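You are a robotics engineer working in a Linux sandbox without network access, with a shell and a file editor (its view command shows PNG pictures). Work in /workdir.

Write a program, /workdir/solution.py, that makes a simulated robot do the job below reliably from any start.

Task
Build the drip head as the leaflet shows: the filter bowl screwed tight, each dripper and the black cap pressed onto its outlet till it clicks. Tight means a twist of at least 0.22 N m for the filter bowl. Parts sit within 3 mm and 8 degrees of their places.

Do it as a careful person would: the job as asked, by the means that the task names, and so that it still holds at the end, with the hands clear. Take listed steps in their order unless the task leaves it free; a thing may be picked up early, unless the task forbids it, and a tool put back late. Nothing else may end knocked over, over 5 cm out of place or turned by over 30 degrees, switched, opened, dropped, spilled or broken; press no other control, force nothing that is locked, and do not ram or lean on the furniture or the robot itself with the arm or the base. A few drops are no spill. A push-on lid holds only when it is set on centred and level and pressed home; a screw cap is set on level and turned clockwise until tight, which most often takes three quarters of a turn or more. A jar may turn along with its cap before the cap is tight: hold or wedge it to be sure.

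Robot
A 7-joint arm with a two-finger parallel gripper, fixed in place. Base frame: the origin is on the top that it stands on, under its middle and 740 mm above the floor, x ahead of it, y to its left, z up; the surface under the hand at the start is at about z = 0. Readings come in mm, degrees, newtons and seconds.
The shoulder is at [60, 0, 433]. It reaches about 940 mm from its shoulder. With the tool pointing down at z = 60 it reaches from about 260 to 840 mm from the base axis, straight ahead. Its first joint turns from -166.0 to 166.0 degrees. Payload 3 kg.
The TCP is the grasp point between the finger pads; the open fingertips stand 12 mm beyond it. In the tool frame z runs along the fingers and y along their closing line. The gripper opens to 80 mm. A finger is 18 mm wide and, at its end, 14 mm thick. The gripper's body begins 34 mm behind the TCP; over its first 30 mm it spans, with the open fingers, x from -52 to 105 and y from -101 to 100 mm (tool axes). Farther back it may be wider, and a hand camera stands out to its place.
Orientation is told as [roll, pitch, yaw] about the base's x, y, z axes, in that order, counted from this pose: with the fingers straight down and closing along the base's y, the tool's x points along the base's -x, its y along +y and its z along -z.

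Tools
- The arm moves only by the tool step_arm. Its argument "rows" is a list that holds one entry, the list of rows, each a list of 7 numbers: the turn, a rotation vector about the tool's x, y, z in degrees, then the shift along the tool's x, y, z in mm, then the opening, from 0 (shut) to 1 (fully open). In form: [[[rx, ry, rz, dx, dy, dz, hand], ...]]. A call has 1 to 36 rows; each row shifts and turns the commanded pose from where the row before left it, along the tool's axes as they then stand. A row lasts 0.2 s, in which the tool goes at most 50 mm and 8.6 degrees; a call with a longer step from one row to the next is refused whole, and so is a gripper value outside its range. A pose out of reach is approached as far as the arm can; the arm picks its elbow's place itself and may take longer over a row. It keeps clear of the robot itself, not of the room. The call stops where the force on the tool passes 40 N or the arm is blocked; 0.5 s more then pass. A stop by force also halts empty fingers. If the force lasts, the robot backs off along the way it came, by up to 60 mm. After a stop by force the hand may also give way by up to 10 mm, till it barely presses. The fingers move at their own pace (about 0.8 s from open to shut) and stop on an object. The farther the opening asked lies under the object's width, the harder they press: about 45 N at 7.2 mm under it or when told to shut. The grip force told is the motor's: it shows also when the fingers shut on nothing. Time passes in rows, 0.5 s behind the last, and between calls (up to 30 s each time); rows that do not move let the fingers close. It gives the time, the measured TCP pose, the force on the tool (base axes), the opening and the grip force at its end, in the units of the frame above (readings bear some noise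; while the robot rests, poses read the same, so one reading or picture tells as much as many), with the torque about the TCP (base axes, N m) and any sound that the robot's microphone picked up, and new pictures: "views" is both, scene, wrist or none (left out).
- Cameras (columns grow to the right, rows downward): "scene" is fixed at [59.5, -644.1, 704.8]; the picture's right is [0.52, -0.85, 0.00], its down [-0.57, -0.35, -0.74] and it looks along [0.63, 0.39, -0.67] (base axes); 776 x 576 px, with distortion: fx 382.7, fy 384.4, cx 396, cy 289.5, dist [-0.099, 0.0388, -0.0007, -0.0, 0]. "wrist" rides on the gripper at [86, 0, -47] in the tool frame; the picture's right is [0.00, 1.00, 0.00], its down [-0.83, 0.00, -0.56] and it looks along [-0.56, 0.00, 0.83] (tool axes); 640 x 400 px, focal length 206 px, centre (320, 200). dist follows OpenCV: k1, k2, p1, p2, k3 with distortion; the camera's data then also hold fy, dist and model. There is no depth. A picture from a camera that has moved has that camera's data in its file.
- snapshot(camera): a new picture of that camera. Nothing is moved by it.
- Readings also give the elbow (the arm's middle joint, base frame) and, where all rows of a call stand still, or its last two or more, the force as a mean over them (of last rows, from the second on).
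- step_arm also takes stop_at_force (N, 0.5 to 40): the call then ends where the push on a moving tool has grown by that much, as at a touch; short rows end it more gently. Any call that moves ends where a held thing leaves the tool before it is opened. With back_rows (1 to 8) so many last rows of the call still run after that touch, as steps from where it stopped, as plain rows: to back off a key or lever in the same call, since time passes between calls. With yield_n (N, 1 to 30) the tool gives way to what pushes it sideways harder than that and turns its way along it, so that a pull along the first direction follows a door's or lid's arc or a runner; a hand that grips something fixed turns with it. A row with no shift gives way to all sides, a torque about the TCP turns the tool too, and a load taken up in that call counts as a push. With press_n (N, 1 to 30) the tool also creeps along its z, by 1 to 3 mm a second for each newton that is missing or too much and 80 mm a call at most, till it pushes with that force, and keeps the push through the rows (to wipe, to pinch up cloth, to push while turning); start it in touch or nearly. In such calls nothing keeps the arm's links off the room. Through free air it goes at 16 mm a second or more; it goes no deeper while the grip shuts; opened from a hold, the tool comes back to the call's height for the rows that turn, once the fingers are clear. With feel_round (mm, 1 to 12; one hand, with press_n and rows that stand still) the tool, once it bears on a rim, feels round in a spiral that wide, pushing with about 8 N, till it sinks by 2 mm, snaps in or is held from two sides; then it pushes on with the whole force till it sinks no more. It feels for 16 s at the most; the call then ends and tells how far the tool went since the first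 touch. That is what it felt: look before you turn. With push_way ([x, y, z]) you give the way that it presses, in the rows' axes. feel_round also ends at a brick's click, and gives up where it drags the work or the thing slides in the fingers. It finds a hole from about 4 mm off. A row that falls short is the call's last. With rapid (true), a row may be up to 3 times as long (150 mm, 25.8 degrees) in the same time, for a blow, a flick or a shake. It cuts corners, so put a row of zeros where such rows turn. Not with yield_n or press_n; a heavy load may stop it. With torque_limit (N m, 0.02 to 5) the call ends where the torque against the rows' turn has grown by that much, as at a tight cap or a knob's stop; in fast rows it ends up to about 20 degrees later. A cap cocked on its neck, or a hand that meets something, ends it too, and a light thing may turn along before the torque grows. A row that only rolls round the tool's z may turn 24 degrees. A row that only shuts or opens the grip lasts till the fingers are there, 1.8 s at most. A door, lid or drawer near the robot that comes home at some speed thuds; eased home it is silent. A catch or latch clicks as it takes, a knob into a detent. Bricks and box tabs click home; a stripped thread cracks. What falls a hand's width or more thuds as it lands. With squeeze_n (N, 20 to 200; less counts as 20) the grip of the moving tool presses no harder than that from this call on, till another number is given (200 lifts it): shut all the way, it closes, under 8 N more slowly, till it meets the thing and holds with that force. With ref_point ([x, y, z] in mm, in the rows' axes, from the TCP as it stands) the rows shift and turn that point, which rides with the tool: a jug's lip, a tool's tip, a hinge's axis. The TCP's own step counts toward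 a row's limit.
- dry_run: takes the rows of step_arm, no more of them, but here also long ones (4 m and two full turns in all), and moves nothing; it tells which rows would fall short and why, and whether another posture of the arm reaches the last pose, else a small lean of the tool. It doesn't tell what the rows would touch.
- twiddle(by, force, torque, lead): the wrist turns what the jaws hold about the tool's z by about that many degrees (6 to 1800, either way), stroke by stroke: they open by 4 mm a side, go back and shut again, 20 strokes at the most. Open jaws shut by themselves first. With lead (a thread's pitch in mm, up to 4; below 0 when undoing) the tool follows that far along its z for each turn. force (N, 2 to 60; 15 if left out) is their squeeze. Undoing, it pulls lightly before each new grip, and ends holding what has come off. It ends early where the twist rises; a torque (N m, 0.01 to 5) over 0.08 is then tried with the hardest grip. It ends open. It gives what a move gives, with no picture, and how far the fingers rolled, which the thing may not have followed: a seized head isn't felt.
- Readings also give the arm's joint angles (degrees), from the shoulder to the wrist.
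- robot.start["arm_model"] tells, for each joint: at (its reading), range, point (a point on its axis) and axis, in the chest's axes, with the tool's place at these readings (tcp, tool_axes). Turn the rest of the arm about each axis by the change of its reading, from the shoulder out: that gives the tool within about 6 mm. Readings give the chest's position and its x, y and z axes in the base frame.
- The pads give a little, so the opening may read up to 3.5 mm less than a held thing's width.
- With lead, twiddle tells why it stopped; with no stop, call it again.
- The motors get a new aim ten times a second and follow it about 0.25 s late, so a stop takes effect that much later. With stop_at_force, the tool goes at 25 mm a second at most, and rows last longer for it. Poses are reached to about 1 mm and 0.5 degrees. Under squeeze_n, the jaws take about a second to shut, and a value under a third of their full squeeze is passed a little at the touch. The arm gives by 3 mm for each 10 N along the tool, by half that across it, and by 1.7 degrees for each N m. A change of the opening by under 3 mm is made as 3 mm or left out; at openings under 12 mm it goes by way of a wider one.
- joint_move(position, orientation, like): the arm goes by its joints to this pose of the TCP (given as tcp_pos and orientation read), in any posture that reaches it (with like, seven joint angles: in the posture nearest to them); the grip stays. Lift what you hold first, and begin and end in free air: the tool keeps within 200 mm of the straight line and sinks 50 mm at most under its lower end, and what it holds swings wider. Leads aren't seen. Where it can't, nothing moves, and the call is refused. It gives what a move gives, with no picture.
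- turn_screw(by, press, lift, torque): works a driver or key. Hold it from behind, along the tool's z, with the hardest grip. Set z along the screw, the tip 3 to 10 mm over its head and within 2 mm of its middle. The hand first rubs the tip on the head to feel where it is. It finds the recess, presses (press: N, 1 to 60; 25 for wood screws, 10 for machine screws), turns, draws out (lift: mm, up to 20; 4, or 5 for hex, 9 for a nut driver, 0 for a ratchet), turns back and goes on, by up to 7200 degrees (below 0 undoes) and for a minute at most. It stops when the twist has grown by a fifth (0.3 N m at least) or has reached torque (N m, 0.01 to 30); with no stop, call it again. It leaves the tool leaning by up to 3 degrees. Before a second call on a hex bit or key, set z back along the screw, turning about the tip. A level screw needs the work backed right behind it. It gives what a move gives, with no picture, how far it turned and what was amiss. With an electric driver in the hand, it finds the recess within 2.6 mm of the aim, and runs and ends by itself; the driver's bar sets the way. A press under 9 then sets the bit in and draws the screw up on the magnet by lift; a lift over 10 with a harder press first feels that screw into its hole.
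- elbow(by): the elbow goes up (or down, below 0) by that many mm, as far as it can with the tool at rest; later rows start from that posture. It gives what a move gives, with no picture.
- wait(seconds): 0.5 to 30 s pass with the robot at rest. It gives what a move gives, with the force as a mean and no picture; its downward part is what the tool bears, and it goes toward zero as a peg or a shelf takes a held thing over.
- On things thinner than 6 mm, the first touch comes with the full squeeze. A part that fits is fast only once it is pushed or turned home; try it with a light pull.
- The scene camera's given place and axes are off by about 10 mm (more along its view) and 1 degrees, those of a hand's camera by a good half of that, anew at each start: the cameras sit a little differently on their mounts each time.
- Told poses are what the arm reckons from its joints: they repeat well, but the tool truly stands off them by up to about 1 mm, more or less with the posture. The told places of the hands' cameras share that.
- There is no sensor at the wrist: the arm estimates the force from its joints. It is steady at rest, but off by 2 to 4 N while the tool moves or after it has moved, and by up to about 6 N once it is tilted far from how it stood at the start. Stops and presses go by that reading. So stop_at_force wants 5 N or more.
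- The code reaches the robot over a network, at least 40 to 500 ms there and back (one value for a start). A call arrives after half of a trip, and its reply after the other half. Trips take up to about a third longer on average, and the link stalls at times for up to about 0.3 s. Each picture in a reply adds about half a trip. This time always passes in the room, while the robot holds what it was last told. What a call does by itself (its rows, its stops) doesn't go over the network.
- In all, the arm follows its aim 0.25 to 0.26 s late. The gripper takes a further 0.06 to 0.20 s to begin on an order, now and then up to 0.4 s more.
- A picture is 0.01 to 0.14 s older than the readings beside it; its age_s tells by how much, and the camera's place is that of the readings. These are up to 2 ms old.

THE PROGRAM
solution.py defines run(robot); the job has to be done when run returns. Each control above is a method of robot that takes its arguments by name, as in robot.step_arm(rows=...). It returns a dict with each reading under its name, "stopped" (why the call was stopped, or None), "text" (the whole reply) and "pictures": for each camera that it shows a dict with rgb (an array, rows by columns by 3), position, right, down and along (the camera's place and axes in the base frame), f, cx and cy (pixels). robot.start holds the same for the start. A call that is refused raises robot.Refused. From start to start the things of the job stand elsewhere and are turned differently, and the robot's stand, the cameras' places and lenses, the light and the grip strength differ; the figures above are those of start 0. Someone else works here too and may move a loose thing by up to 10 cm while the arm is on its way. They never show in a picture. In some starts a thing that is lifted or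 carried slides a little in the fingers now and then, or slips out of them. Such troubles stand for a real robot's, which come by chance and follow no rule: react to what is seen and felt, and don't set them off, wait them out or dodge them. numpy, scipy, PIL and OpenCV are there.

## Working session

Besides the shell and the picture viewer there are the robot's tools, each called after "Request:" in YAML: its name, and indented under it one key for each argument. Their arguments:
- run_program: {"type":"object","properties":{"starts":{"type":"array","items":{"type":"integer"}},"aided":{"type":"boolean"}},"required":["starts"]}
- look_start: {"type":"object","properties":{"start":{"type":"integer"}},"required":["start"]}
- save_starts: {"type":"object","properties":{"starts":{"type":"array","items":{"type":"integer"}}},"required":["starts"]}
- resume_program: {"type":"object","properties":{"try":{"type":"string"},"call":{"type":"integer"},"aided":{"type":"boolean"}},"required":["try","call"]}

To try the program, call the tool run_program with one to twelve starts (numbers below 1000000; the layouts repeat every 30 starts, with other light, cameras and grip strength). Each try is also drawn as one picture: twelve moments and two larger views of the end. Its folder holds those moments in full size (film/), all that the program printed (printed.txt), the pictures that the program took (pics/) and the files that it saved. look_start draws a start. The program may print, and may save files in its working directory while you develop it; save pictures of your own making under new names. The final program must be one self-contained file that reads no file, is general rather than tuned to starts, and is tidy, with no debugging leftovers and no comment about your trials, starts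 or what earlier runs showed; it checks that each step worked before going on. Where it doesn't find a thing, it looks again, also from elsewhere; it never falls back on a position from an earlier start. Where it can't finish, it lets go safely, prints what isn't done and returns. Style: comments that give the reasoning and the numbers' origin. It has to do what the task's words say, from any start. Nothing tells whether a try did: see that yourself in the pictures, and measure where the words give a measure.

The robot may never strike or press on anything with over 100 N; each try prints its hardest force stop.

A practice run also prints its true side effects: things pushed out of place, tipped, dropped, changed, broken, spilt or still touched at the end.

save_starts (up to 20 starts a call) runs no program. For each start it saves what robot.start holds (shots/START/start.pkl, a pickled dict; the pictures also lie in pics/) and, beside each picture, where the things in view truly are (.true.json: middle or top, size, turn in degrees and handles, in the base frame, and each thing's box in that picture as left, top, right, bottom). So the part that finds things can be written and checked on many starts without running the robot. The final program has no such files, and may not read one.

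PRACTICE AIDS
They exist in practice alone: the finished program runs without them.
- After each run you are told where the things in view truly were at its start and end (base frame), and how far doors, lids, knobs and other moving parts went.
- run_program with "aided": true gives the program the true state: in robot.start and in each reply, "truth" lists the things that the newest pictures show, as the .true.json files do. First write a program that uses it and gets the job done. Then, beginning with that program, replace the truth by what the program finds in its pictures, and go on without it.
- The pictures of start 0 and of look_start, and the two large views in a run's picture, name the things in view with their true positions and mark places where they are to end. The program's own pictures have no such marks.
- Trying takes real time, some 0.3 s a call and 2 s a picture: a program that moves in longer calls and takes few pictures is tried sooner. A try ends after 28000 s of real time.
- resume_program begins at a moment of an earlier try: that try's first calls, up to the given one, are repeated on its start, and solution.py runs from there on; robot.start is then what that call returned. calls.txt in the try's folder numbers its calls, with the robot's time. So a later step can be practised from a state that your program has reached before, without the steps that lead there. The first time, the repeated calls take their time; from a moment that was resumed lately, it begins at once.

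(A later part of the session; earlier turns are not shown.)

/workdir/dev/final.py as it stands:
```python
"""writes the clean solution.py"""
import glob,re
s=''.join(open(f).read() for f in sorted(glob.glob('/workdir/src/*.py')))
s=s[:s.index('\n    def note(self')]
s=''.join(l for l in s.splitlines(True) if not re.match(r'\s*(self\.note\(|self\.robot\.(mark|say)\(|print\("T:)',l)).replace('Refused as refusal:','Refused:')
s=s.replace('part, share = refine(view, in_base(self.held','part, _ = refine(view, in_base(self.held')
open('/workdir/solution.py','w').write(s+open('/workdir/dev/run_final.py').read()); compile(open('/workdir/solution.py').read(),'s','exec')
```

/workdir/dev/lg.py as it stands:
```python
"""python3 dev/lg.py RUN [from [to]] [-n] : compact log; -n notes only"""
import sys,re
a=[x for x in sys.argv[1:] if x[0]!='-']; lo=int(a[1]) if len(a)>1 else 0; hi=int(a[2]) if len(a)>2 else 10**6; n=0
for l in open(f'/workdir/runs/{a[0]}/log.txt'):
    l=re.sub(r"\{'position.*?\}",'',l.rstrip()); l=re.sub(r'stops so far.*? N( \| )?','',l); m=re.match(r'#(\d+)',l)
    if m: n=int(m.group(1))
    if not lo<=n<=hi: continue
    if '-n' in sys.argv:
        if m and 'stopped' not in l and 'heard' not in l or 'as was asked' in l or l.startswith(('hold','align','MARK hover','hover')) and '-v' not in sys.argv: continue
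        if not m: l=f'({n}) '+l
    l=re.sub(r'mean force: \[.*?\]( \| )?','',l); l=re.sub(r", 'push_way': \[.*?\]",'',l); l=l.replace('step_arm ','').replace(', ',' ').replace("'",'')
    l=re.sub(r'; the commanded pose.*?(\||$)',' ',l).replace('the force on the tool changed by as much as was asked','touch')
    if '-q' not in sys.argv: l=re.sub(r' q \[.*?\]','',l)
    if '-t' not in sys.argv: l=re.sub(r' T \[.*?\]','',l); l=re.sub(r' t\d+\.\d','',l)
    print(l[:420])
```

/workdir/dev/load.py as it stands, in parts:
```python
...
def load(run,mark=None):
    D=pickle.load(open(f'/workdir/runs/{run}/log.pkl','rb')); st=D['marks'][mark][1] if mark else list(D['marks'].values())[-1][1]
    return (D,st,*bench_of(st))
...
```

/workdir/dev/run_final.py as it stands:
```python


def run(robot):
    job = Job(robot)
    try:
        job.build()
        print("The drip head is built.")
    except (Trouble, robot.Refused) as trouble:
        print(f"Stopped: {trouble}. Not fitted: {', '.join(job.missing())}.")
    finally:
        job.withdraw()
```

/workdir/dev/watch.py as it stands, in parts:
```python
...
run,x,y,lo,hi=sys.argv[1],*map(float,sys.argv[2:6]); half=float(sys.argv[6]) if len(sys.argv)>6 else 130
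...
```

```bash
cd /workdir && python3 dev/lg.py 060_start144 52 76 | cut -c1-230; echo; python3 dev/lg.py 060_start149 | grep -n -B22 -A22 "does not go onto" | cut -c1-230
```

```text
#52 3  [550.2 165.7 65.1] [0.1 0.0 -143.4] F [-1.6 0.0 -1.4] gap 13.9 0.0 
#53 snap 17
hold [ 0.1 -0.2 13.2] [-0.  0. -1.] -> [ 0.6 -0.3 13. ] [-0.  0. -1.] 0.61
align [-0.6  0.4 -0.2] [ 0.  -0.4  0.   0.  -0. ]
#54 3  [550.6 165.3 65.1] [0.1 0.0 -143.4] F [-1.9 0.1 -1.6] gap 13.9 0.1 
MARK hover_gasket_0 call 54
#55 7 {stop_at_force: 5.0} [550.3 165.3 62.5] [0.0 -0.1 -143.4] F [-2.2 0.5 -2.3] gap 13.9 0.1 stopped in row 7: touch 
#56 1  [550.3 165.3 62.5] [0.1 0.0 -143.4] F [-2.3 0.6 -2.3] gap 3.6 0.0 
#57 2  [550.3 165.3 62.5] [0.1 0.0 -143.4] F [-2.2 0.7 -2.3] gap 3.6 0.1 
#58 snap 18
#59 3  [550.5 165.5 88.3] [0.1 0.0 -143.4] F [0.1 -2.0 -1.7] gap 3.4 0.1
#60 snap 19
on neck 0.84
#61 1  [550.4 165.5 88.0] [0.1 0.0 -143.4] F [0.0 -2.0 -1.7] gap 48.1 0.1 
#62 joint_move   [550.4 165.7 67.8] [0.0 -0.1 -143.4] F [-2.6 1.1 -1.8] gap 48.1 0.1
#63 32 {stop_at_force: 25} [551.1 165.0 64.7] [0.5 -0.2 -143.5] F [-1.3 -0.2 -0.9] gap 48.1 0.2 stopped in row 11: the force on the tool passed its limit at 40 N (the readings are from after the stop) 
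#64 1  [550.9 165.1 64.0] [0.4 -0.2 -143.5] F [-0.8 -1.0 -0.1] gap 53.1 0.1 
#65 3  [551.9 165.1 89.5] [0.4 -0.1 -143.5] F [-1.1 -0.6 -2.4] gap 53.1 0.1 
gasket proud 12.5 -0.3
#66 snap 20
on neck 0.86
#67 1  [551.9 165.2 89.3] [0.4 -0.1 -143.5] F [-1.0 -0.6 -2.4] gap 48.1 0.0 
#68 joint_move   [550.9 165.7 67.8] [-0.1 -0.1 -143.5] F [-1.1 -2.3 -1.2] gap 48.1 0.1 
#69 34 {stop_at_force: 32} [551.4 165.0 52.0] [0.0 0.1 -143.4] F [-7.2 -5.2 26.0] gap 48.1 0.0 
#70 1  [551.3 165.0 52.1] [0.0 0.1 -143.4] F [-1.3 -0.1 -0.9] gap 53.3 0.1 
#71 3  [550.4 165.8 77.9] [0.0 0.1 -143.4] F [-1.0 -0.6 -3.7] gap 53.1 0.2 
gasket proud -0.2 -0.3
#72 snap 21
on neck 0.82
MARK step1 call 72
#73 joint_move   [578.7 298.3 133.7] [0.1 15.1 -149.8] F [-1.1 -2.0 -2.0] gap 53.1 0.0 
#74 snap 22
PLAN screen(639.9,334.1,31.0|up m0.83 c1.00) [639.9 334.1 46.0 -150.0 0.0] 40.0 [551.3 165.6 82.0 216.6 0.0] 6 mount
#75 1  [578.2 297.8 133.5] [0.1 15.1 -149.8] F [-0.1 -0.8 -3.1] gap 40.1 0.1 
#76 joint_move   [639.3 333.8 90.6] [-0.1 0.0 -149.8] F [-2.5 -1.2 -0.9] gap 40.1 0.0 

149-#122 1 {squeeze_n: 45.0} [454.1 575.7 54.1] [0.0 0.1 149.8] F [-0.2 -2.6 -1.1] gap 50.2 26.7 
150-#123 4  [454.3 575.2 73.9] [-0.1 0.1 149.8] F [1.1 -2.1 -3.8] gap 49.6 25.6
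151-#124 joint_move   [454.4 575.1 111.5] [0.0 0.1 149.8] F [2.4 -2.2 -3.0] gap 49.6 25.4
152-#125 joint_move   [454.1 575.3 148.6] [0.0 0.1 149.8] F [1.0 -1.8 -3.4] gap 49.6 25.7
153-#126 joint_move   [454.2 575.0 186.3] [0.0 0.1 149.8] F [0.0 -1.1 -1.3] gap 49.6 25.9
154-#127 joint_move   [432.7 543.7 186.5] [0.4 0.3 153.8] F [-0.6 -2.4 -2.6] gap 49.6 25.1
155-#128 joint_move   [410.4 513.0 185.8] [0.7 0.2 157.8] F [1.2 -1.3 -1.3] gap 49.6 25.5
156-#129 joint_move   [388.1 482.1 186.2] [0.6 0.2 161.6] F [0.9 -0.6 -1.6] gap 49.6 25.2
157-#130 joint_move   [366.0 451.9 185.8] [0.0 0.0 165.8] F [-1.1 -1.6 -3.0] gap 49.6 26.0
158-#131 joint_move   [365.7 450.1 166.2] [0.0 0.0 165.8] F [0.0 -1.7 -3.9] gap 49.6 25.1
159-#132 snap 29
160-hold [ 0.   0.4 53.7] [ 0.002 -0.    -1.   ] -> [-3.1  0.3 53.7] [ 0.051  0.    -0.999] 0.31
161-align [-0.1  0.1  0.1] [ 0.5  1.1 -7.9  0.   2.9]
162-#133 3  [365.3 451.5 158.0] [-0.2 2.8 165.7] F [-1.1 -1.5 -2.3] gap 49.6 25.2 
163-#134 snap 30
164-hold [-3.1  0.3 53.7] [ 0.051  0.    -0.999] -> [-3.3  0.4 54. ] [ 0.053  0.    -0.999] 0.39
165-align [ 0.1  0.1 -0. ] [ 1.1 -0.4  0.5  0.   0.2]
166-#135 3  [366.0 450.5 158.9] [0.1 3.2 165.7] F [0.9 -0.8 -2.8] gap 49.6 25.8 
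167-MARK hover_bowl_0 call 135
168-#136 10 {stop_at_force: 10.0} [366.2 451.0 120.9] [0.1 3.2 165.8] F [-1.3 -1.7 0.1] gap 49.6 25.3 stopped in row 10: touch 
169-#137 9 {stop_at_force: 6.0} [366.5 451.0 120.9] [0.1 3.2 165.8] F [1.2 -2.7 -1.9] gap 49.6 25.7 stopped in row 4: touch 
170-bowl foot 66.3
171:TROUBLE the bowl does not go onto the neck
172-#138 4  [366.6 450.4 181.2] [0.2 3.2 165.7] F [-0.2 -1.6 -2.5] gap 49.6 25.6
173-#139 joint_move   [387.9 482.2 181.0] [0.3 3.2 164.4] F [0.5 -3.4 -3.9] gap 49.6 25.3
174-#140 joint_move   [409.9 513.9 181.2] [0.5 3.1 163.0] F [0.5 -1.8 -2.6] gap 49.6 25.7
175-#141 joint_move   [431.1 545.1 181.4] [0.5 3.2 161.6] F [-0.1 -0.3 -1.2] gap 49.6 25.1
176-#142 joint_move   [452.7 576.8 181.1] [-0.2 3.1 160.2] F [0.3 -1.4 -3.1] gap 49.6 25.7
177-#143 joint_move   [452.9 576.8 148.9] [0.4 3.3 160.2] F [1.3 -1.7 -2.0] gap 49.6 25.3
178-#144 joint_move   [453.1 576.7 117.0] [0.4 3.3 160.2] F [-0.6 -2.0 -2.7] gap 49.6 25.7
179-#145 joint_move   [452.2 576.6 85.3] [-0.3 3.2 160.1] F [-0.7 -2.4 -2.3] gap 49.6 25.3
180-#146 6 {stop_at_force: 10.0} [453.5 576.9 70.3] [-0.1 2.9 160.2] F [-0.3 -2.0 -1.4] gap 49.6 25.7 stopped in row 6: touch 
181-#147 23 {stop_at_force: 7.0} [452.6 576.9 70.6] [0.1 3.3 160.3] F [1.1 -2.5 -0.8] gap 49.6 25.4 stopped in row 4: touch 
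182-#148 1  [452.6 576.9 70.5] [0.2 3.2 159.8] F [1.5 -1.5 -2.8] gap 59.7 0.1 
183-#149 3  [452.2 576.9 120.4] [0.1 3.2 159.8] F [0.3 -1.8 -1.2] gap 59.7 0.1
184-#150 1  [452.2 576.9 120.1] [0.2 3.2 159.8] F [0.3 -1.7 -1.2] gap 59.7 0.0 
185-#151 joint_move   [390.1 612.4 138.2] [-0.1 14.9 149.9] F [0.6 -0.9 -1.6] gap 59.7 0.1
186-#152 snap 31
187-PLAN bowl(452.9,576.5,35.0|up m0.97 c1.00) [452.9 576.5 54.0 150.0 0.0] 64.0 [365.8 450.8 94.0 149.9 0.0] 5 mount
188-#153 1  [390.1 612.3 138.0] [-0.1 14.8 150.0] F [0.6 -0.8 -1.5] gap 63.6 0.1 
189-#154 joint_move   [452.8 575.9 98.8] [0.0 -0.2 150.0] F [-1.1 -2.5 -2.0] gap 63.6 0.1
190-#155 snap 32
191-hover bowl(452.9,576.5,35.0|up m0.97 c1.00) bowl(453.0,576.1,35.0|up m1.00 c0.00) 0.93 0.99
192-#156 3  [452.6 575.9 86.6] [0.0 -0.1 150.0] F [0.5 -0.8 -3.2] gap 63.6 0.0 
193-#157 9 {stop_at_force: 10.0} [452.5 576.0 53.9] [0.0 -0.1 150.0] F [0.8 -2.3 -1.5] gap 63.6 0.1
```

```bash
cd /workdir && python3 dev/final.py && python3 dev/lint.py; awk 'length>120' solution.py; cp solution.py dev/solution_061.py; grep -n -i -E "start [0-9]|trial|debug|earlier run|truth|open\(|pickle" solution.py | cut -c1-160; wc -l solution.py
```

```text
unused top []
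unused attrs set()
long lines []
['        print("The drip head is built.")', '        print(f"Stopped: {trouble}. Not fitted: {\', \'.join(job.missing())}.")']
408:        def misfit(trial):
410:                each.set_mount(trial[4:])
411:            place = Frame(*trial[:4])
501:        def misfit(trial):
502:            points = Frame(*trial).to_base(edges[:, :3])
685:        def misfit(trial):
686:            then = moved(part, trial)
722:    trials = [slide(view, part, evidence, 8 + part.grip_length / 3) for part in stances(kind, place, 15.0)]
723:    cover = coverage(view, trials[0]) if len(SHAPES[kind]) > 1 else None
724:    plain_view = trust_in(view, trials[0]) > 0.8 and agreement(view, trials[0], like, known)[1] > 0.995
733:    trials = [refine(view, slide(view, part, evidence, 3), shifted_on_bench, [3, 3, 10], known < 0.5)[0]
734:              for part in sorted(trials, key=fault)[:3]]
735:    best = min(trials, key=fault)
1025:        for trial in postures(poses, (0, -25, 25, -34, -42, -50)):
1026:            cramped = np.flatnonzero(~np.isnan(trial[:, 0]) & (room.min(axis=1) < 15))
1028:                new = self.arm_room(trial[cramped], solids)
1030:                joints[cramped[better]], room[cramped[better]] = trial[cramped[better]], new[better]
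2201 solution.py
```

Request:
run_program:
  starts: [153,154,155,156,157,158,159,160,161,162,163,164]

```text
start 153: the program ran to its end; ended at 908 s after 528 calls; force stops 0; side effects: none; picture: runs/061_start153/film.png
truly, at the start (base frame, mm): filter screen middle [680.0, 97.0, 31.0], turned -60.0 degrees; rubber gasket middle [747.0, -171.0, 12.0], turned 87.0 degrees; filter bowl middle [568.0, -175.0, 27.0], turned -4.0 degrees; blue dripper middle [677.0, -85.0, 10.0], turned -103.0 degrees; red dripper middle [626.0, 61.0, 10.0], turned 24.0 degrees; blanking cap middle [600.0, 338.0, 10.0], turned -17.0 degrees; yellow dripper middle [806.0, -91.0, 10.0], turned 84.0 degrees; red dripper middle [591.0, -91.0, 10.0], turned -26.0 degrees; green dripper middle [771.0, -244.0, 10.0], turned 42.0 degrees; leaflet middle [381.0, 146.0, 133.0], turned 79.0 degrees; leaflet middle [395.0, 629.0, 133.0], turned 87.0 degrees; long axle sleeve middle [707.0, 392.0, 19.0], turned 87.0 degrees; short collar middle [710.0, 457.0, 6.0], turned 87.0 degrees; short collar middle [713.0, 512.0, 6.0], turned 87.0 degrees; ignition lead boot middle [160.0, 156.0, 7.0], turned 87.0 degrees; nylon sheave middle [782.0, 403.0, 8.0], turned 87.0 degrees
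truly, at the end (base frame, mm): rubber gasket middle [566.0, -16.0, 38.0], turned 85.0 degrees; filter bowl middle [565.0, -16.0, 75.0], turned -73.0 degrees; blue dripper middle [569.0, 59.0, 51.0], turned -51.0 degrees; red dripper middle [571.0, 97.0, 51.0], turned 66.0 degrees; blanking cap middle [573.0, 135.0, 46.0], turned -20.0 degrees; yellow dripper middle [575.0, 173.0, 51.0], turned 77.0 degrees; red dripper middle [577.0, 210.0, 51.0], turned -93.0 degrees; green dripper middle [579.0, 248.0, 51.0], turned 23.0 degrees; leaflet middle [381.0, 146.0, 133.0], turned 79.0 degrees; long axle sleeve middle [707.0, 392.0, 19.0], turned 87.0 degrees; nylon sheave middle [782.0, 403.0, 8.0], turned 87.0 degrees; nylon sheave middle [787.0, 493.0, 8.0], turned 87.0 degrees; leaflet middle [395.0, 629.0, 133.0], turned 87.0 degrees
The drip head is built.

start 154: the program ran to its end; ended at 1002 s after 505 calls; force stops 0; side effects: none; picture: runs/061_start154/film.png
truly, at the start (base frame, mm): filter screen middle [739.0, 163.0, 31.0], turned 13.0 degrees; rubber gasket middle [693.0, -109.0, 12.0], turned 87.0 degrees; filter bowl middle [688.0, -13.0, 27.0], turned 47.0 degrees; blue dripper middle [699.0, 212.0, 10.0], turned -41.0 degrees; red dripper middle [692.0, -166.0, 10.0], turned -51.0 degrees; blanking cap middle [528.0, 376.0, 10.0], turned -138.0 degrees; yellow dripper middle [568.0, 31.0, 10.0], turned -23.0 degrees; red dripper middle [585.0, 90.0, 10.0], turned 158.0 degrees; green dripper middle [529.0, -97.0, 10.0], turned -176.0 degrees; leaflet middle [341.0, 53.0, 133.0], turned 92.0 degrees; long axle sleeve middle [652.0, 454.0, 19.0], turned 87.0 degrees; short collar middle [656.0, 518.0, 6.0], turned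 87.0 degrees; leaflet middle [341.0, 690.0, 133.0], turned 87.0 degrees
truly, at the end (base frame, mm): filter bowl middle [511.0, 45.0, 75.0], turned -75.0 degrees; blue dripper middle [515.0, 120.0, 51.0], turned -43.0 degrees; red dripper middle [523.0, 272.0, 51.0], turned -113.0 degrees; blanking cap middle [519.0, 196.0, 46.0], turned -141.0 degrees; yellow dripper middle [521.0, 234.0, 51.0], turned -47.0 degrees; red dripper middle [517.0, 158.0, 51.0], turned 55.0 degrees; green dripper middle [525.0, 310.0, 51.0], turned -141.0 degrees; long axle sleeve middle [652.0, 454.0, 19.0], turned 87.0 degrees; short collar middle [656.0, 518.0, 6.0], turned 87.0 degrees; nylon sheave middle [728.0, 465.0, 8.0], turned 87.0 degrees; leaflet middle [341.0, 53.0, 133.0], turned 92.0 degrees; nylon sheave middle [733.0, 554.0, 8.0], turned 87.0 degrees; leaflet middle [341.0, 690.0, 133.0], turned 87.0 degrees
The drip head is built.

start 155: the program ran to its end; ended at 1025 s after 596 calls; force stops 0; side effects: none; picture: runs/061_start155/film.png
truly, at the start (base frame, mm): filter screen middle [496.0, 364.0, 31.0], turned -54.0 degrees; rubber gasket middle [598.0, 558.0, 12.0], turned 141.0 degrees; filter bowl middle [468.0, 630.0, 27.0], turned -33.0 degrees; blue dripper middle [553.0, 514.0, 10.0], turned -36.0 degrees; red dripper middle [279.0, 703.0, 10.0], turned 80.0 degrees; blanking cap middle [240.0, 750.0, 10.0], turned -154.0 degrees; yellow dripper middle [375.0, 403.0, 10.0], turned -82.0 degrees; red dripper middle [384.0, 731.0, 10.0], turned -112.0 degrees; green dripper middle [357.0, 633.0, 10.0], turned -140.0 degrees; leaflet middle [190.0, 372.0, 133.0], turned 136.0 degrees; ignition lead boot middle [26.0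, 256.0, 7.0], turned 140.0 degrees
truly, at the end (base frame, mm): filter bowl middle [363.0, 512.0, 75.0], turned -63.0 degrees; blue dripper middle [306.0, 560.0, 51.0], turned -34.0 degrees; red dripper middle [190.0, 659.0, 51.0], turned -5.0 degrees; blanking cap middle [248.0, 610.0, 46.0], turned 105.0 degrees; yellow dripper middle [219.0, 634.0, 51.0], turned -5.0 degrees; red dripper middle [277.0, 585.0, 51.0], turned -85.0 degrees; green dripper middle [161.0, 684.0, 51.0], turned -64.0 degrees; long axle sleeve middle [125.0, 872.0, 19.0], turned 140.0 degrees; short collar middle [76.0, 915.0, 6.0], turned 140.0 degrees; nylon sheave middle [163.0, 939.0, 8.0], turned 140.0 degrees; leaflet middle [190.0, 372.0, 133.0], turned 136.0 degrees; short collar middle [34.0, 950.0, 6.0], turned 140.0 degrees; nylon sheave middle [94.0, 998.0, 8.0], turned 140.0 degrees; leaflet middle [-252.0, 769.0, 133.0], turned 140.0 degrees; cap nut middle [25.0, 1063.0, 11.0], turned 140.0 degrees; cap nut middle [-37.0, 1037.0, 11.0], turned 140.0 degrees
The drip head is built.

start 156: the program ran to its end; ended at 1953 s after 1156 calls; force stops 0; side effects: none; picture: runs/061_start156/film.png
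truly, at the start (base frame, mm): filter screen middle [851.0, -104.0, 31.0], turned -59.0 degrees; rubber gasket middle [823.0, -40.0, 12.0], turned 93.0 degrees; filter bowl middle [703.0, 132.0, 27.0], turned -137.0 degrees; blue dripper middle [721.0, 250.0, 10.0], turned 121.0 degrees; red dripper middle [663.0, 378.0, 10.0], turned -44.0 degrees; blanking cap middle [743.0, 319.0, 10.0], turned 77.0 degrees; yellow dripper middle [715.0, 368.0, 10.0], turned 109.0 degrees; red dripper middle [784.0, 64.0, 10.0], turned -64.0 degrees; green dripper middle [806.0, 266.0, 10.0], turned -56.0 degrees; leaflet middle [426.0, 225.0, 133.0], turned 93.0 degrees
truly, at the end (base frame, mm): rubber gasket middle [626.0, 94.0, 38.0], turned 96.0 degrees; filter bowl middle [703.0, 132.0, 27.0], turned -137.0 degrees; blue dripper middle [721.0, 250.0, 10.0], turned 121.0 degrees; red dripper middle [663.0, 378.0, 10.0], turned -44.0 degrees; blanking cap middle [743.0, 319.0, 10.0], turned 77.0 degrees; yellow dripper middle [715.0, 368.0, 10.0], turned 109.0 degrees; red dripper middle [784.0, 64.0, 10.0], turned -64.0 degrees; green dripper middle [806.0, 266.0, 10.0], turned -56.0 degrees; long axle sleeve middle [721.0, 515.0, 19.0], turned 93.0 degrees; short collar middle [717.0, 580.0, 6.0], turned 93.0 degrees; short collar middle [714.0, 635.0, 6.0], turned 93.0 degrees; nylon sheave middle [795.0, 535.0, 8.0], turned 93.0 degrees; nylon sheave middle [790.0, 625.0, 8.0], turned 93.0 degrees; cap nut middle [728.0, 746.0, 11.0], turned 93.0 degrees; cap nut middle [789.0, 720.0, 11.0], turned 93.0 degrees; leaflet middle [385.0, 716.0, 133.0], turned 93.0 degrees
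Stopped: no way to take the screen part upright. Not fitted: bowl, blue, green, red, yellow, screen, black.

start 157: the program ran to its end; ended at 893 s after 525 calls; force stops 0; side effects: none; picture: runs/061_start157/film.png
truly, at the start (base frame, mm): filter screen middle [588.0, -126.0, 31.0], turned 114.0 degrees; rubber gasket middle [741.0, -202.0, 12.0], turned 83.0 degrees; filter bowl middle [763.0, -27.0, 27.0], turned 145.0 degrees; blue dripper middle [746.0, 234.0, 10.0], turned -161.0 degrees; red dripper middle [591.0, -195.0, 10.0], turned 73.0 degrees; blanking cap middle [697.0, 252.0, 10.0], turned -59.0 degrees; yellow dripper middle [728.0, 299.0, 10.0], turned 97.0 degrees; red dripper middle [706.0, 91.0, 10.0], turned 29.0 degrees; green dripper middle [745.0, 146.0, 10.0], turned 55.0 degrees; leaflet middle [379.0, 120.0, 133.0], turned 84.0 degrees
truly, at the end (base frame, mm): rubber gasket middle [570.0, -35.0, 38.0], turned 77.0 degrees; filter bowl middle [569.0, -35.0, 75.0], turned -90.0 degrees; blue dripper middle [578.0, 39.0, 51.0], turned 63.0 degrees; red dripper middle [596.0, 190.0, 51.0], turned -132.0 degrees; blanking cap middle [587.0, 114.0, 46.0], turned -66.0 degrees; yellow dripper middle [592.0, 152.0, 51.0], turned 74.0 degrees; red dripper middle [583.0, 77.0, 51.0], turned 68.0 degrees; green dripper middle [601.0, 228.0, 51.0], turned -96.0 degrees; long axle sleeve middle [738.0, 362.0, 19.0], turned 83.0 degrees; leaflet middle [379.0, 120.0, 133.0], turned 84.0 degrees; short collar middle [746.0, 427.0, 6.0], turned 83.0 degrees; nylon sheave middle [814.0, 368.0, 8.0], turned 83.0 degrees; nylon sheave middle [825.0, 458.0, 8.0], turned 83.0 degrees; leaflet middle [443.0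, 619.0, 133.0], turned 83.0 degrees; cap nut middle [841.0, 551.0, 11.0], turned 83.0 degrees
The drip head is built.

start 158: the program ran to its end; ended at 773 s after 526 calls; force stops 0; side effects: none; picture: runs/061_start158/film.png
truly, at the start (base frame, mm): filter screen middle [559.0, 22.0, 31.0], turned -169.0 degrees; rubber gasket middle [736.0, -47.0, 12.0], turned 87.0 degrees; filter bowl middle [663.0, 137.0, 27.0], turned 0.0 degrees; blue dripper middle [759.0, 289.0, 10.0], turned 67.0 degrees; red dripper middle [587.0, -56.0, 10.0], turned -83.0 degrees; blanking cap middle [718.0, 198.0, 10.0], turned 10.0 degrees; yellow dripper middle [671.0, 239.0, 10.0], turned -179.0 degrees; red dripper middle [799.0, 72.0, 10.0], turned -177.0 degrees; green dripper middle [760.0, 123.0, 10.0], turned 24.0 degrees; leaflet middle [371.0, 123.0, 133.0], turned 95.0 degrees; ignition lead boot middle [145.0, 217.0, 7.0], turned 87.0 degrees; ignition lead boot middle [148.0, 276.0, 7.0], turned 87.0 degrees
truly, at the end (base frame, mm): filter bowl middle [553.0, 107.0, 75.0], turned 61.0 degrees; blue dripper middle [557.0, 182.0, 51.0], turned -50.0 degrees; red dripper middle [564.0, 334.0, 51.0], turned -114.0 degrees; blanking cap middle [560.0, 258.0, 46.0], turned 8.0 degrees; yellow dripper middle [562.0, 296.0, 51.0], turned 49.0 degrees; red dripper middle [558.0, 220.0, 51.0], turned -62.0 degrees; green dripper middle [566.0, 372.0, 51.0], turned 125.0 degrees; long axle sleeve middle [693.0, 516.0, 19.0], turned 87.0 degrees; short collar middle [696.0, 581.0, 6.0], turned 87.0 degrees; nylon sheave middle [768.0, 527.0, 8.0], turned 87.0 degrees; leaflet middle [371.0, 123.0, 133.0], turned 95.0 degrees; short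 collar middle [698.0, 636.0, 6.0], turned 87.0 degrees; nylon sheave middle [773.0, 617.0, 8.0], turned 87.0 degrees; leaflet middle [380.0, 751.0, 133.0], turned 87.0 degrees; cap nut middle [782.0, 712.0, 11.0], turned 87.0 degrees
The drip head is built.

start 159: the program ran to its end; ended at 1249 s after 718 calls; force stops 2, the hardest at 48 N; side effects: none; picture: runs/061_start159/film.png
truly, at the start (base frame, mm): filter screen middle [771.0, -82.0, 31.0], turned -50.0 degrees; rubber gasket middle [761.0, -144.0, 12.0], turned 86.0 degrees; filter bowl middle [646.0, -139.0, 27.0], turned -34.0 degrees; blue dripper middle [656.0, 296.0, 10.0], turned -3.0 degrees; red dripper middle [669.0, 199.0, 10.0], turned 138.0 degrees; blanking cap middle [737.0, 289.0, 10.0], turned -146.0 degrees; yellow dripper middle [638.0, 86.0, 10.0], turned 113.0 degrees; red dripper middle [723.0, -58.0, 10.0], turned -141.0 degrees; green dripper middle [707.0, 132.0, 10.0], turned -97.0 degrees; leaflet middle [405.0, 80.0, 133.0], turned 80.0 degrees; long axle sleeve middle [730.0, 419.0, 19.0], turned 86.0 degrees
truly, at the end (base frame, mm): rubber gasket middle [582.0, 14.0, 38.0], turned 69.0 degrees; filter bowl middle [581.0, 14.0, 75.0], turned -30.0 degrees; blue dripper middle [587.0, 88.0, 51.0], turned -113.0 degrees; red dripper middle [589.0, 126.0, 51.0], turned 23.0 degrees; blanking cap middle [592.0, 164.0, 46.0], turned -149.0 degrees; yellow dripper middle [595.0, 202.0, 51.0], turned -172.0 degrees; red dripper middle [597.0, 240.0, 51.0], turned -97.0 degrees; green dripper middle [600.0, 278.0, 51.0], turned -71.0 degrees; long axle sleeve middle [730.0, 419.0, 19.0], turned 86.0 degrees; leaflet middle [405.0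, 80.0, 133.0], turned 80.0 degrees; short collar middle [734.0, 484.0, 6.0], turned 86.0 degrees; nylon sheave middle [806.0, 429.0, 8.0], turned 86.0 degrees; short collar middle [738.0, 539.0, 6.0], turned 86.0 degrees; nylon sheave middle [812.0, 519.0, 8.0], turned 86.0 degrees; leaflet middle [422.0, 661.0, 133.0], turned 86.0 degrees; cap nut middle [824.0, 613.0, 11.0], turned 86.0 degrees
The drip head is built.

start 160: the program ran to its end; ended at 961 s after 578 calls; force stops 0; side effects: none; picture: runs/061_start160/film.png
truly, at the start (base frame, mm): filter screen middle [731.0, 145.0, 31.0], turned -144.0 degrees; rubber gasket middle [800.0, -46.0, 12.0], turned 92.0 degrees; filter bowl middle [514.0, -73.0, 27.0], turned -153.0 degrees; blue dripper middle [706.0, -34.0, 10.0], turned -51.0 degrees; red dripper middle [694.0, 306.0, 10.0], turned -64.0 degrees; blanking cap middle [745.0, 222.0, 10.0], turned -130.0 degrees; yellow dripper middle [657.0, 415.0, 10.0], turned 79.0 degrees; red dripper middle [692.0, 252.0, 10.0], turned 179.0 degrees; green dripper middle [833.0, 262.0, 10.0], turned -170.0 degrees; leaflet middle [449.0, 235.0, 133.0], turned 90.0 degrees; ignition lead boot middle [192.0, 241.0, 7.0], turned 91.0 degrees; ignition lead boot middle [193.0, 181.0, 7.0], turned 91.0 degrees; long axle sleeve middle [721.0, 515.0, 19.0], turned 91.0 degrees
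truly, at the end (base frame, mm): filter bowl middle [608.0, 98.0, 75.0], turned -94.0 degrees; blue dripper middle [607.0, 173.0, 51.0], turned 31.0 degrees; red dripper middle [604.0, 325.0, 51.0], turned 7.0 degrees; blanking cap middle [605.0, 249.0, 46.0], turned -126.0 degrees; yellow dripper middle [605.0, 287.0, 51.0], turned -150.0 degrees; red dripper middle [606.0, 211.0, 51.0], turned 52.0 degrees; green dripper middle [603.0, 363.0, 51.0], turned 93.0 degrees; leaflet middle [449.0, 235.0, 133.0], turned 90.0 degrees; long axle sleeve middle [721.0, 515.0, 19.0], turned 91.0 degrees; short collar middle [719.0, 580.0, 6.0], turned 91.0 degrees; nylon sheave middle [795.0, 532.0, 8.0], turned 91.0 degrees; short collar middle [718.0, 635.0, 6.0], turned 91.0 degrees; nylon sheave middle [794.0, 622.0, 8.0], turned 91.0 degrees; leaflet middle [393.0, 730.0, 133.0], turned 91.0 degrees; cap nut middle [797.0, 717.0, 11.0], turned 91.0 degrees; cap nut middle [736.0, 746.0, 11.0], turned 91.0 degrees
The drip head is built.

start 161: the program ran to its end; ended at 1099 s after 579 calls; force stops 0; side effects: none; picture: runs/061_start161/film.png
truly, at the start (base frame, mm): filter screen middle [536.0, 386.0, 31.0], turned -178.0 degrees; rubber gasket middle [646.0, 444.0, 12.0], turned 133.0 degrees; filter bowl middle [443.0, 557.0, 27.0], turned 84.0 degrees; blue dripper middle [263.0, 683.0, 10.0], turned 4.0 degrees; red dripper middle [245.0, 741.0, 10.0], turned 83.0 degrees; blanking cap middle [312.0, 744.0, 10.0], turned 162.0 degrees; yellow dripper middle [385.0, 687.0, 10.0], turned -55.0 degrees; red dripper middle [365.0, 624.0, 10.0], turned 37.0 degrees; green dripper middle [461.0, 434.0, 10.0], turned 3.0 degrees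; leaflet middle [200.0, 356.0, 133.0], turned 130.0 degrees; leaflet middle [-176.0, 740.0, 133.0], turned 133.0 degrees; long axle sleeve middle [211.0, 803.0, 19.0], turned 133.0 degrees; ignition lead boot middle [46.0, 200.0, 7.0], turned 133.0 degrees
truly, at the end (base frame, mm): rubber gasket middle [408.0, 419.0, 38.0], turned 128.0 degrees; filter bowl middle [409.0, 419.0, 75.0], turned 9.0 degrees; blue dripper middle [357.0, 473.0, 51.0], turned 9.0 degrees; red dripper middle [253.0, 584.0, 51.0], turned -18.0 degrees; blanking cap middle [305.0, 528.0, 46.0], turned 160.0 degrees; yellow dripper middle [279.0, 556.0, 51.0], turned 0.0 degrees; red dripper middle [331.0, 501.0, 51.0], turned -23.0 degrees; green dripper middle [227.0, 611.0, 51.0], turned -31.0 degrees; long axle sleeve middle [211.0, 803.0, 19.0], turned 133.0 degrees; leaflet middle [200.0, 356.0, 133.0], turned 130.0 degrees; short collar middle [166.0, 850.0, 6.0], turned 133.0 degrees; nylon sheave middle [255.0, 865.0, 8.0], turned 133.0 degrees; short collar middle [129.0, 890.0, 6.0], turned 133.0 degrees; nylon sheave middle [193.0, 931.0, 8.0], turned 133.0 degrees; leaflet middle [-176.0, 740.0, 133.0], turned 133.0 degrees; cap nut middle [132.0, 1003.0, 11.0], turned 133.0 degrees
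The drip head is built.

start 162: the program ran to its end; ended at 1252 s after 739 calls; force stops 0; side effects: none; picture: runs/061_start162/film.png
truly, at the start (base frame, mm): filter screen middle [620.0, 33.0, 31.0], turned 140.0 degrees; rubber gasket middle [748.0, -118.0, 12.0], turned 78.0 degrees; filter bowl middle [717.0, -24.0, 27.0], turned 73.0 degrees; blue dripper middle [671.0, 124.0, 10.0], turned 94.0 degrees; red dripper middle [640.0, -129.0, 10.0], turned 174.0 degrees; blanking cap middle [676.0, 172.0, 10.0], turned 32.0 degrees; yellow dripper middle [720.0, 66.0, 10.0], turned -9.0 degrees; red dripper middle [747.0, 387.0, 10.0], turned 15.0 degrees; green dripper middle [575.0, -120.0, 10.0], turned -130.0 degrees; leaflet middle [356.0, 58.0, 133.0], turned 84.0 degrees; ignition lead boot middle [162.0, 206.0, 7.0], turned 87.0 degrees; leaflet middle [399.0, 678.0, 133.0], turned 87.0 degrees; ignition lead boot middle [158.0, 146.0, 7.0], turned 87.0 degrees
truly, at the end (base frame, mm): rubber gasket middle [566.0, 32.0, 38.0], turned 70.0 degrees; filter bowl middle [565.0, 32.0, 75.0], turned -174.0 degrees; blue dripper middle [570.0, 107.0, 51.0], turned 84.0 degrees; red dripper middle [572.0, 145.0, 51.0], turned -152.0 degrees; blanking cap middle [574.0, 182.0, 46.0], turned 14.0 degrees; yellow dripper middle [576.0, 220.0, 51.0], turned -74.0 degrees; red dripper middle [578.0, 258.0, 51.0], turned 53.0 degrees; green dripper middle [581.0, 296.0, 51.0], turned 36.0 degrees; long axle sleeve middle [709.0, 439.0, 19.0], turned 87.0 degrees; short collar middle [713.0, 504.0, 6.0], turned 87.0 degrees; nylon sheave middle [785.0, 450.0, 8.0], turned 87.0 degrees; leaflet middle [356.0, 58.0, 133.0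], turned 84.0 degrees; short collar middle [716.0, 559.0, 6.0], turned 87.0 degrees; nylon sheave middle [790.0, 539.0, 8.0], turned 87.0 degrees; leaflet middle [399.0, 678.0, 133.0], turned 87.0 degrees
The drip head is built.

start 163: the program ran to its end; ended at 975 s after 577 calls; force stops 0; side effects: none; picture: runs/061_start163/film.png
truly, at the start (base frame, mm): filter screen middle [597.0, 418.0, 31.0], turned -85.0 degrees; rubber gasket middle [592.0, 514.0, 12.0], turned 137.0 degrees; filter bowl middle [508.0, 447.0, 27.0], turned 42.0 degrees; blue dripper middle [396.0, 585.0, 10.0], turned -76.0 degrees; red dripper middle [436.0, 673.0, 10.0], turned -117.0 degrees; blanking cap middle [170.0, 562.0, 10.0], turned 79.0 degrees; yellow dripper middle [322.0, 634.0, 10.0], turned 56.0 degrees; red dripper middle [282.0, 780.0, 10.0], turned -176.0 degrees; green dripper middle [553.0, 593.0, 10.0], turned 120.0 degrees; leaflet middle [129.0, 384.0, 133.0], turned 128.0 degrees
truly, at the end (base frame, mm): rubber gasket middle [356.0, 476.0, 38.0], turned 139.0 degrees; filter bowl middle [356.0, 475.0, 75.0], turned 146.0 degrees; blue dripper middle [301.0, 526.0, 51.0], turned -50.0 degrees; red dripper middle [274.0, 552.0, 51.0], turned -68.0 degrees; blanking cap middle [246.0, 578.0, 46.0], turned 35.0 degrees; yellow dripper middle [218.0, 604.0, 51.0], turned -9.0 degrees; red dripper middle [191.0, 630.0, 51.0], turned 150.0 degrees; green dripper middle [163.0, 656.0, 51.0], turned 81.0 degrees; long axle sleeve middle [136.0, 847.0, 19.0], turned 137.0 degrees; leaflet middle [129.0, 384.0, 133.0], turned 128.0 degrees; short collar middle [89.0, 891.0, 6.0], turned 137.0 degrees; nylon sheave middle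 [177.0, 911.0, 8.0], turned 137.0 degrees; short collar middle [49.0, 929.0, 6.0], turned 137.0 degrees; nylon sheave middle [111.0, 973.0, 8.0], turned 137.0 degrees; leaflet middle [-246.0, 762.0, 133.0], turned 137.0 degrees; cap nut middle [-18.0, 1019.0, 11.0], turned 137.0 degrees
The drip head is built.

start 164: the program ran to its end; ended at 936 s after 578 calls; force stops 0; side effects: none; picture: runs/061_start164/film.png
truly, at the start (base frame, mm): filter screen middle [719.0, -21.0, 31.0], turned -67.0 degrees; rubber gasket middle [777.0, -93.0, 12.0], turned 91.0 degrees; filter bowl middle [652.0, 273.0, 27.0], turned -124.0 degrees; blue dripper middle [575.0, 419.0, 10.0], turned -133.0 degrees; red dripper middle [827.0, 18.0, 10.0], turned 150.0 degrees; blanking cap middle [633.0, 177.0, 10.0], turned 1.0 degrees; yellow dripper middle [640.0, 58.0, 10.0], turned 63.0 degrees; red dripper middle [660.0, 108.0, 10.0], turned 129.0 degrees; green dripper middle [678.0, -161.0, 10.0], turned 61.0 degrees; leaflet middle [366.0, 116.0, 133.0], turned 80.0 degrees
truly, at the end (base frame, mm): red dripper middle [578.0, 272.0, 51.0], turned 50.0 degrees; blanking cap middle [580.0, 196.0, 46.0], turned -44.0 degrees; yellow dripper middle [579.0, 234.0, 51.0], turned -70.0 degrees; red dripper middle [581.0, 158.0, 51.0], turned -89.0 degrees; green dripper middle [578.0, 310.0, 51.0], turned -58.0 degrees; long axle sleeve middle [694.0, 462.0, 19.0], turned 91.0 degrees; leaflet middle [366.0, 116.0, 133.0], turned 80.0 degrees; short collar middle [692.0, 527.0, 6.0], turned 91.0 degrees; nylon sheave middle [769.0, 479.0, 8.0], turned 91.0 degrees; short collar middle [691.0, 582.0, 6.0], turned 91.0 degrees; nylon sheave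 middle [766.0, 569.0, 8.0], turned 91.0 degrees; leaflet middle [365.0, 675.0, 133.0], turned 91.0 degrees; cap nut middle [769.0, 664.0, 11.0], turned 91.0 degrees; cap nut middle [708.0, 693.0, 11.0], turned 91.0 degrees
The drip head is built.
```

View /workdir/runs/061_start156/film.png

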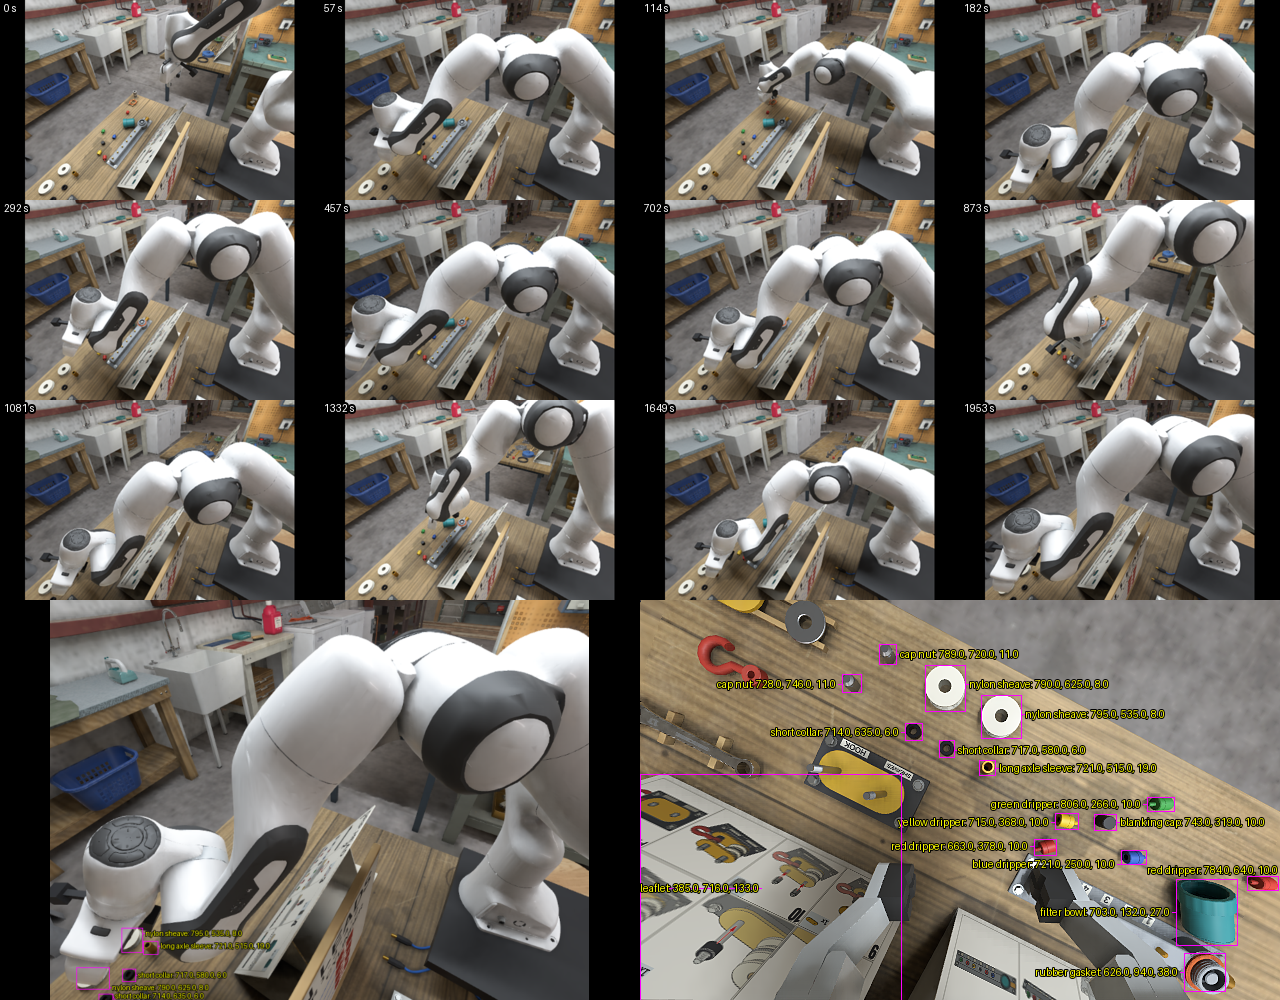

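```bash
cd /workdir && ls runs/061_start156; sed -n 70,150p runs/061_start156/calls.txt | cut -c1-220; cat dev/watch.py
```

```text
calls.txt
film
film.png
pics
printed.txt
solution.py
70 125.1 s joint_move
71 125.9 s joint_move
72 125.9 s snapshot
73 127.2 s step_arm
74 127.2 s snapshot
75 128.4 s step_arm
76 130.0 s step_arm
77 130.9 s step_arm
78 131.9 s step_arm
79 131.9 s snapshot
80 133.4 s step_arm
81 133.5 s snapshot
82 134.9 s step_arm
83 135.8 s joint_move
84 142.8 s step_arm
85 144.2 s step_arm
86 145.3 s step_arm
87 145.4 s snapshot
88 146.5 s joint_move
89 148.1 s joint_move
90 149.7 s joint_move
91 149.8 s snapshot
92 152.5 s joint_move
93 152.5 s snapshot
94 154.9 s joint_move
95 154.9 s snapshot
96 156.9 s joint_move
97 156.9 s snapshot
98 159.0 s joint_move
99 159.1 s snapshot
100 161.5 s joint_move
101 161.6 s snapshot
102 164.1 s joint_move
103 164.1 s snapshot
104 171.6 s joint_move
105 171.7 s snapshot
106 174.5 s joint_move
107 174.5 s snapshot
108 177.2 s joint_move
109 177.2 s snapshot
110 179.5 s joint_move
111 179.6 s snapshot
112 182.1 s joint_move
113 182.2 s snapshot
114 185.7 s joint_move
115 185.8 s snapshot
116 187.7 s joint_move
117 187.7 s snapshot
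118 195.3 s joint_move
119 195.4 s snapshot
120 197.6 s joint_move
121 197.7 s snapshot
122 200.1 s joint_move
123 200.1 s snapshot
124 202.2 s joint_move
125 202.3 s snapshot
126 204.5 s joint_move
127 204.6 s snapshot
128 206.8 s joint_move
129 206.8 s snapshot
130 210.3 s joint_move
131 212.9 s joint_move
132 215.5 s joint_move
133 215.5 s snapshot
134 218.0 s joint_move
135 218.0 s snapshot
136 222.1 s joint_move
137 225.3 s joint_move
138 225.3 s snapshot
139 228.2 s joint_move
140 228.3 s snapshot
141 230.8 s joint_move
142 230.8 s snapshot
143 232.9 s joint_move
144 232.9 s snapshot
145 235.0 s joint_move
146 235.0 s snapshot
147 237.3 s joint_move
148 237.3 s snapshot
149 239.8 s joint_move
150 239.8 s snapshot
"""python3 dev/watch.py RUN x y lo hi [half]: top-down crops round a bench place from the run's pics"""
import sys,glob,json,cv2,numpy as np
run,x,y,lo,hi=sys.argv[1],*map(float,sys.argv[2:6]); half=float(sys.argv[6]) if len(sys.argv)>6 else 130
ims=[]
for f in sorted(glob.glob(f'/workdir/runs/{run}/pics/*_wrist.json')):
    n=int(f.split('/')[-1].split('_')[0])
    if not lo<=n<=hi: continue
    j=json.load(open(f)); A=np.array([j['right'],j['down'],j['along']]).T
    u,v=np.meshgrid(np.linspace(half,-half,200),np.linspace(half,-half,200))
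    P=(np.dstack([x+v,y+u,0*u+8])-j['position'])@A
    px=P[...,:2]/np.maximum(P[...,2:],1)*j['f']+[j['cx'],j['cy']]
    c=px[100,100]
    if not(0<c[0]<640 and 0<c[1]<400): continue
    im=cv2.remap(cv2.imread(f[:-4]+'png'),np.float32(px[...,0]),np.float32(px[...,1]),cv2.INTER_LINEAR)
    cv2.putText(im,str(n),(3,16),0,.55,(255,0,255),2); ims.append(im); print(n,j['position'],end='; ')
c=7
while len(ims)%c: ims.append(0*ims[0])
cv2.imwrite('/workdir/dev/a.png',np.vstack([np.hstack(ims[i:i+c]) for i in range(0,len(ims),c)]))
```

```bash
cd /workdir && python3 dev/watch.py 061_start156 830 -90 0 45 140 | cut -c1-600; ls runs | grep -E "start(6|36|66|96|126)$"; ls shots | head -50 | tr '\n' ' '; python3 - <<'E'
import json,glob
for f in glob.glob('/workdir/shots/6/pics/*.true.json'):
    j=json.load(open(f))
    t=j if isinstance(j,list) else j.get('things',j)
    print(f,[ (x.get('name'),x.get('middle')) for x in t if 'screen' in x.get('name','') or 'gasket' in x.get('name','')])
E
```

```text
0 [390.7, -18.6, 392.9]; 5 [633.1, 366.2, 517.7]; 7 [748.1, 206.4, 517.7]; 14 [736.0, 67.9, 517.5]; 22 [769.8, 122.8, 231.1]; 27 [593.7, 132.9, 208.9]; 32 [627.7, 287.3, 210.6]; 40 [778.7, 204.1, 242.2]; 43 [751.7, -27.6, 241.3]; 45 [824.3, -39.3, 183.4]; 
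005_start6
006_start6
007_start6
010_start6
030_start6
031_start6
032_start6
035_start6
042_start6
043_start6
046_start66
049_start36
056_start96
058_start126
0 1 10 11 12 13 14 15 16 17 18 19 2 20 21 22 23 24 25 26 27 28 29 3 4 5 6 7 8 9 /workdir/shots/6/pics/000_wrist.true.json [('filter screen', None), ('rubber gasket', None)]
/workdir/shots/6/pics/000_scene.true.json [('filter screen', None), ('rubber gasket', None)]
```

View /workdir/dev/a.png

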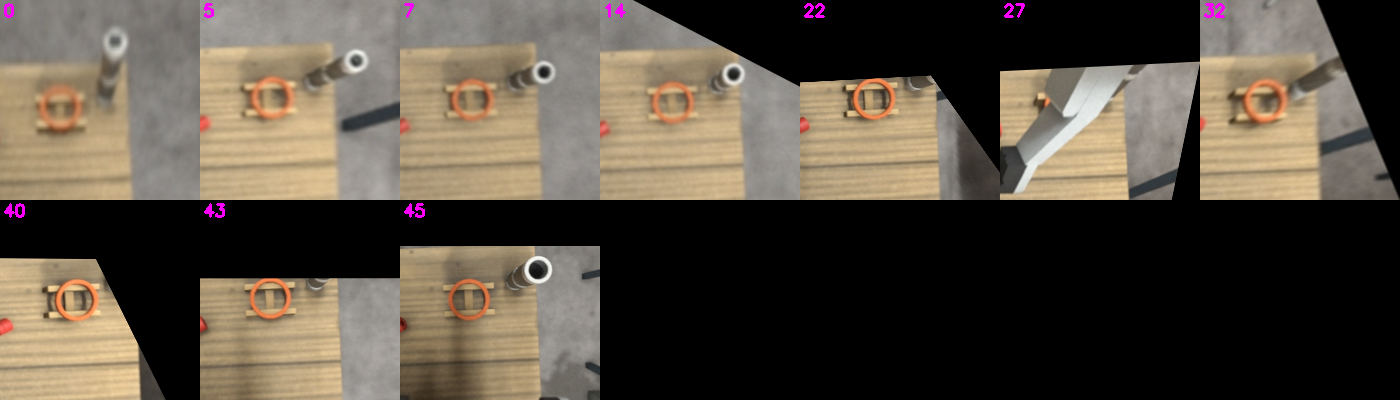

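```bash
cd /workdir && python3 - <<'E'
import json,glob
j=json.load(open('/workdir/shots/6/pics/000_scene.true.json'))
t=j if isinstance(j,list) else j.get('things',j)
print([x for x in t if 'screen' in x.get('name','') or 'gasket' in x.get('name','')])
E
python3 dev/lg.py 058_start126 | grep -E "PLAN (screen|gasket)"; ls runs/061_start156/pics | wc -l;  ls runs/061_start156/pics | tail -4
```

```text
[{'name': 'filter screen', 'centre': [851.0, -104.0, 31.0], 'size': [26.0, 25.0, 62.0], 'yaw': -59.0, 'tilt': 0, 'foot_top_z': [0.0, 62.0], 'box': [179, 232, 198, 252]}, {'name': 'rubber gasket', 'centre': [823.0, -39.0, 12.0], 'size': [56.0, 56.0, 4.0], 'yaw': 93.0, 'tilt': 0, 'foot_top_z': [10.0, 14.0], 'box': [184, 254, 203, 268]}]
PLAN gasket(823.1,-39.7,12.0|up m0.85 c1.00) [823.1 -39.7 23.7 150.0 0.0] 0.0 [625.3 93.9 66.2 153.4 0.0] 45 mount
PLAN screen(851.2,-103.8,31.0|up m0.89 c1.00) [851.2 -103.8 46.0 150.0 10.0] 40.0 [625.3 93.9 82.0 153.4 10.0] 11 mount
1030
995_wrist.json
995_wrist.png
998_wrist.json
998_wrist.png
```

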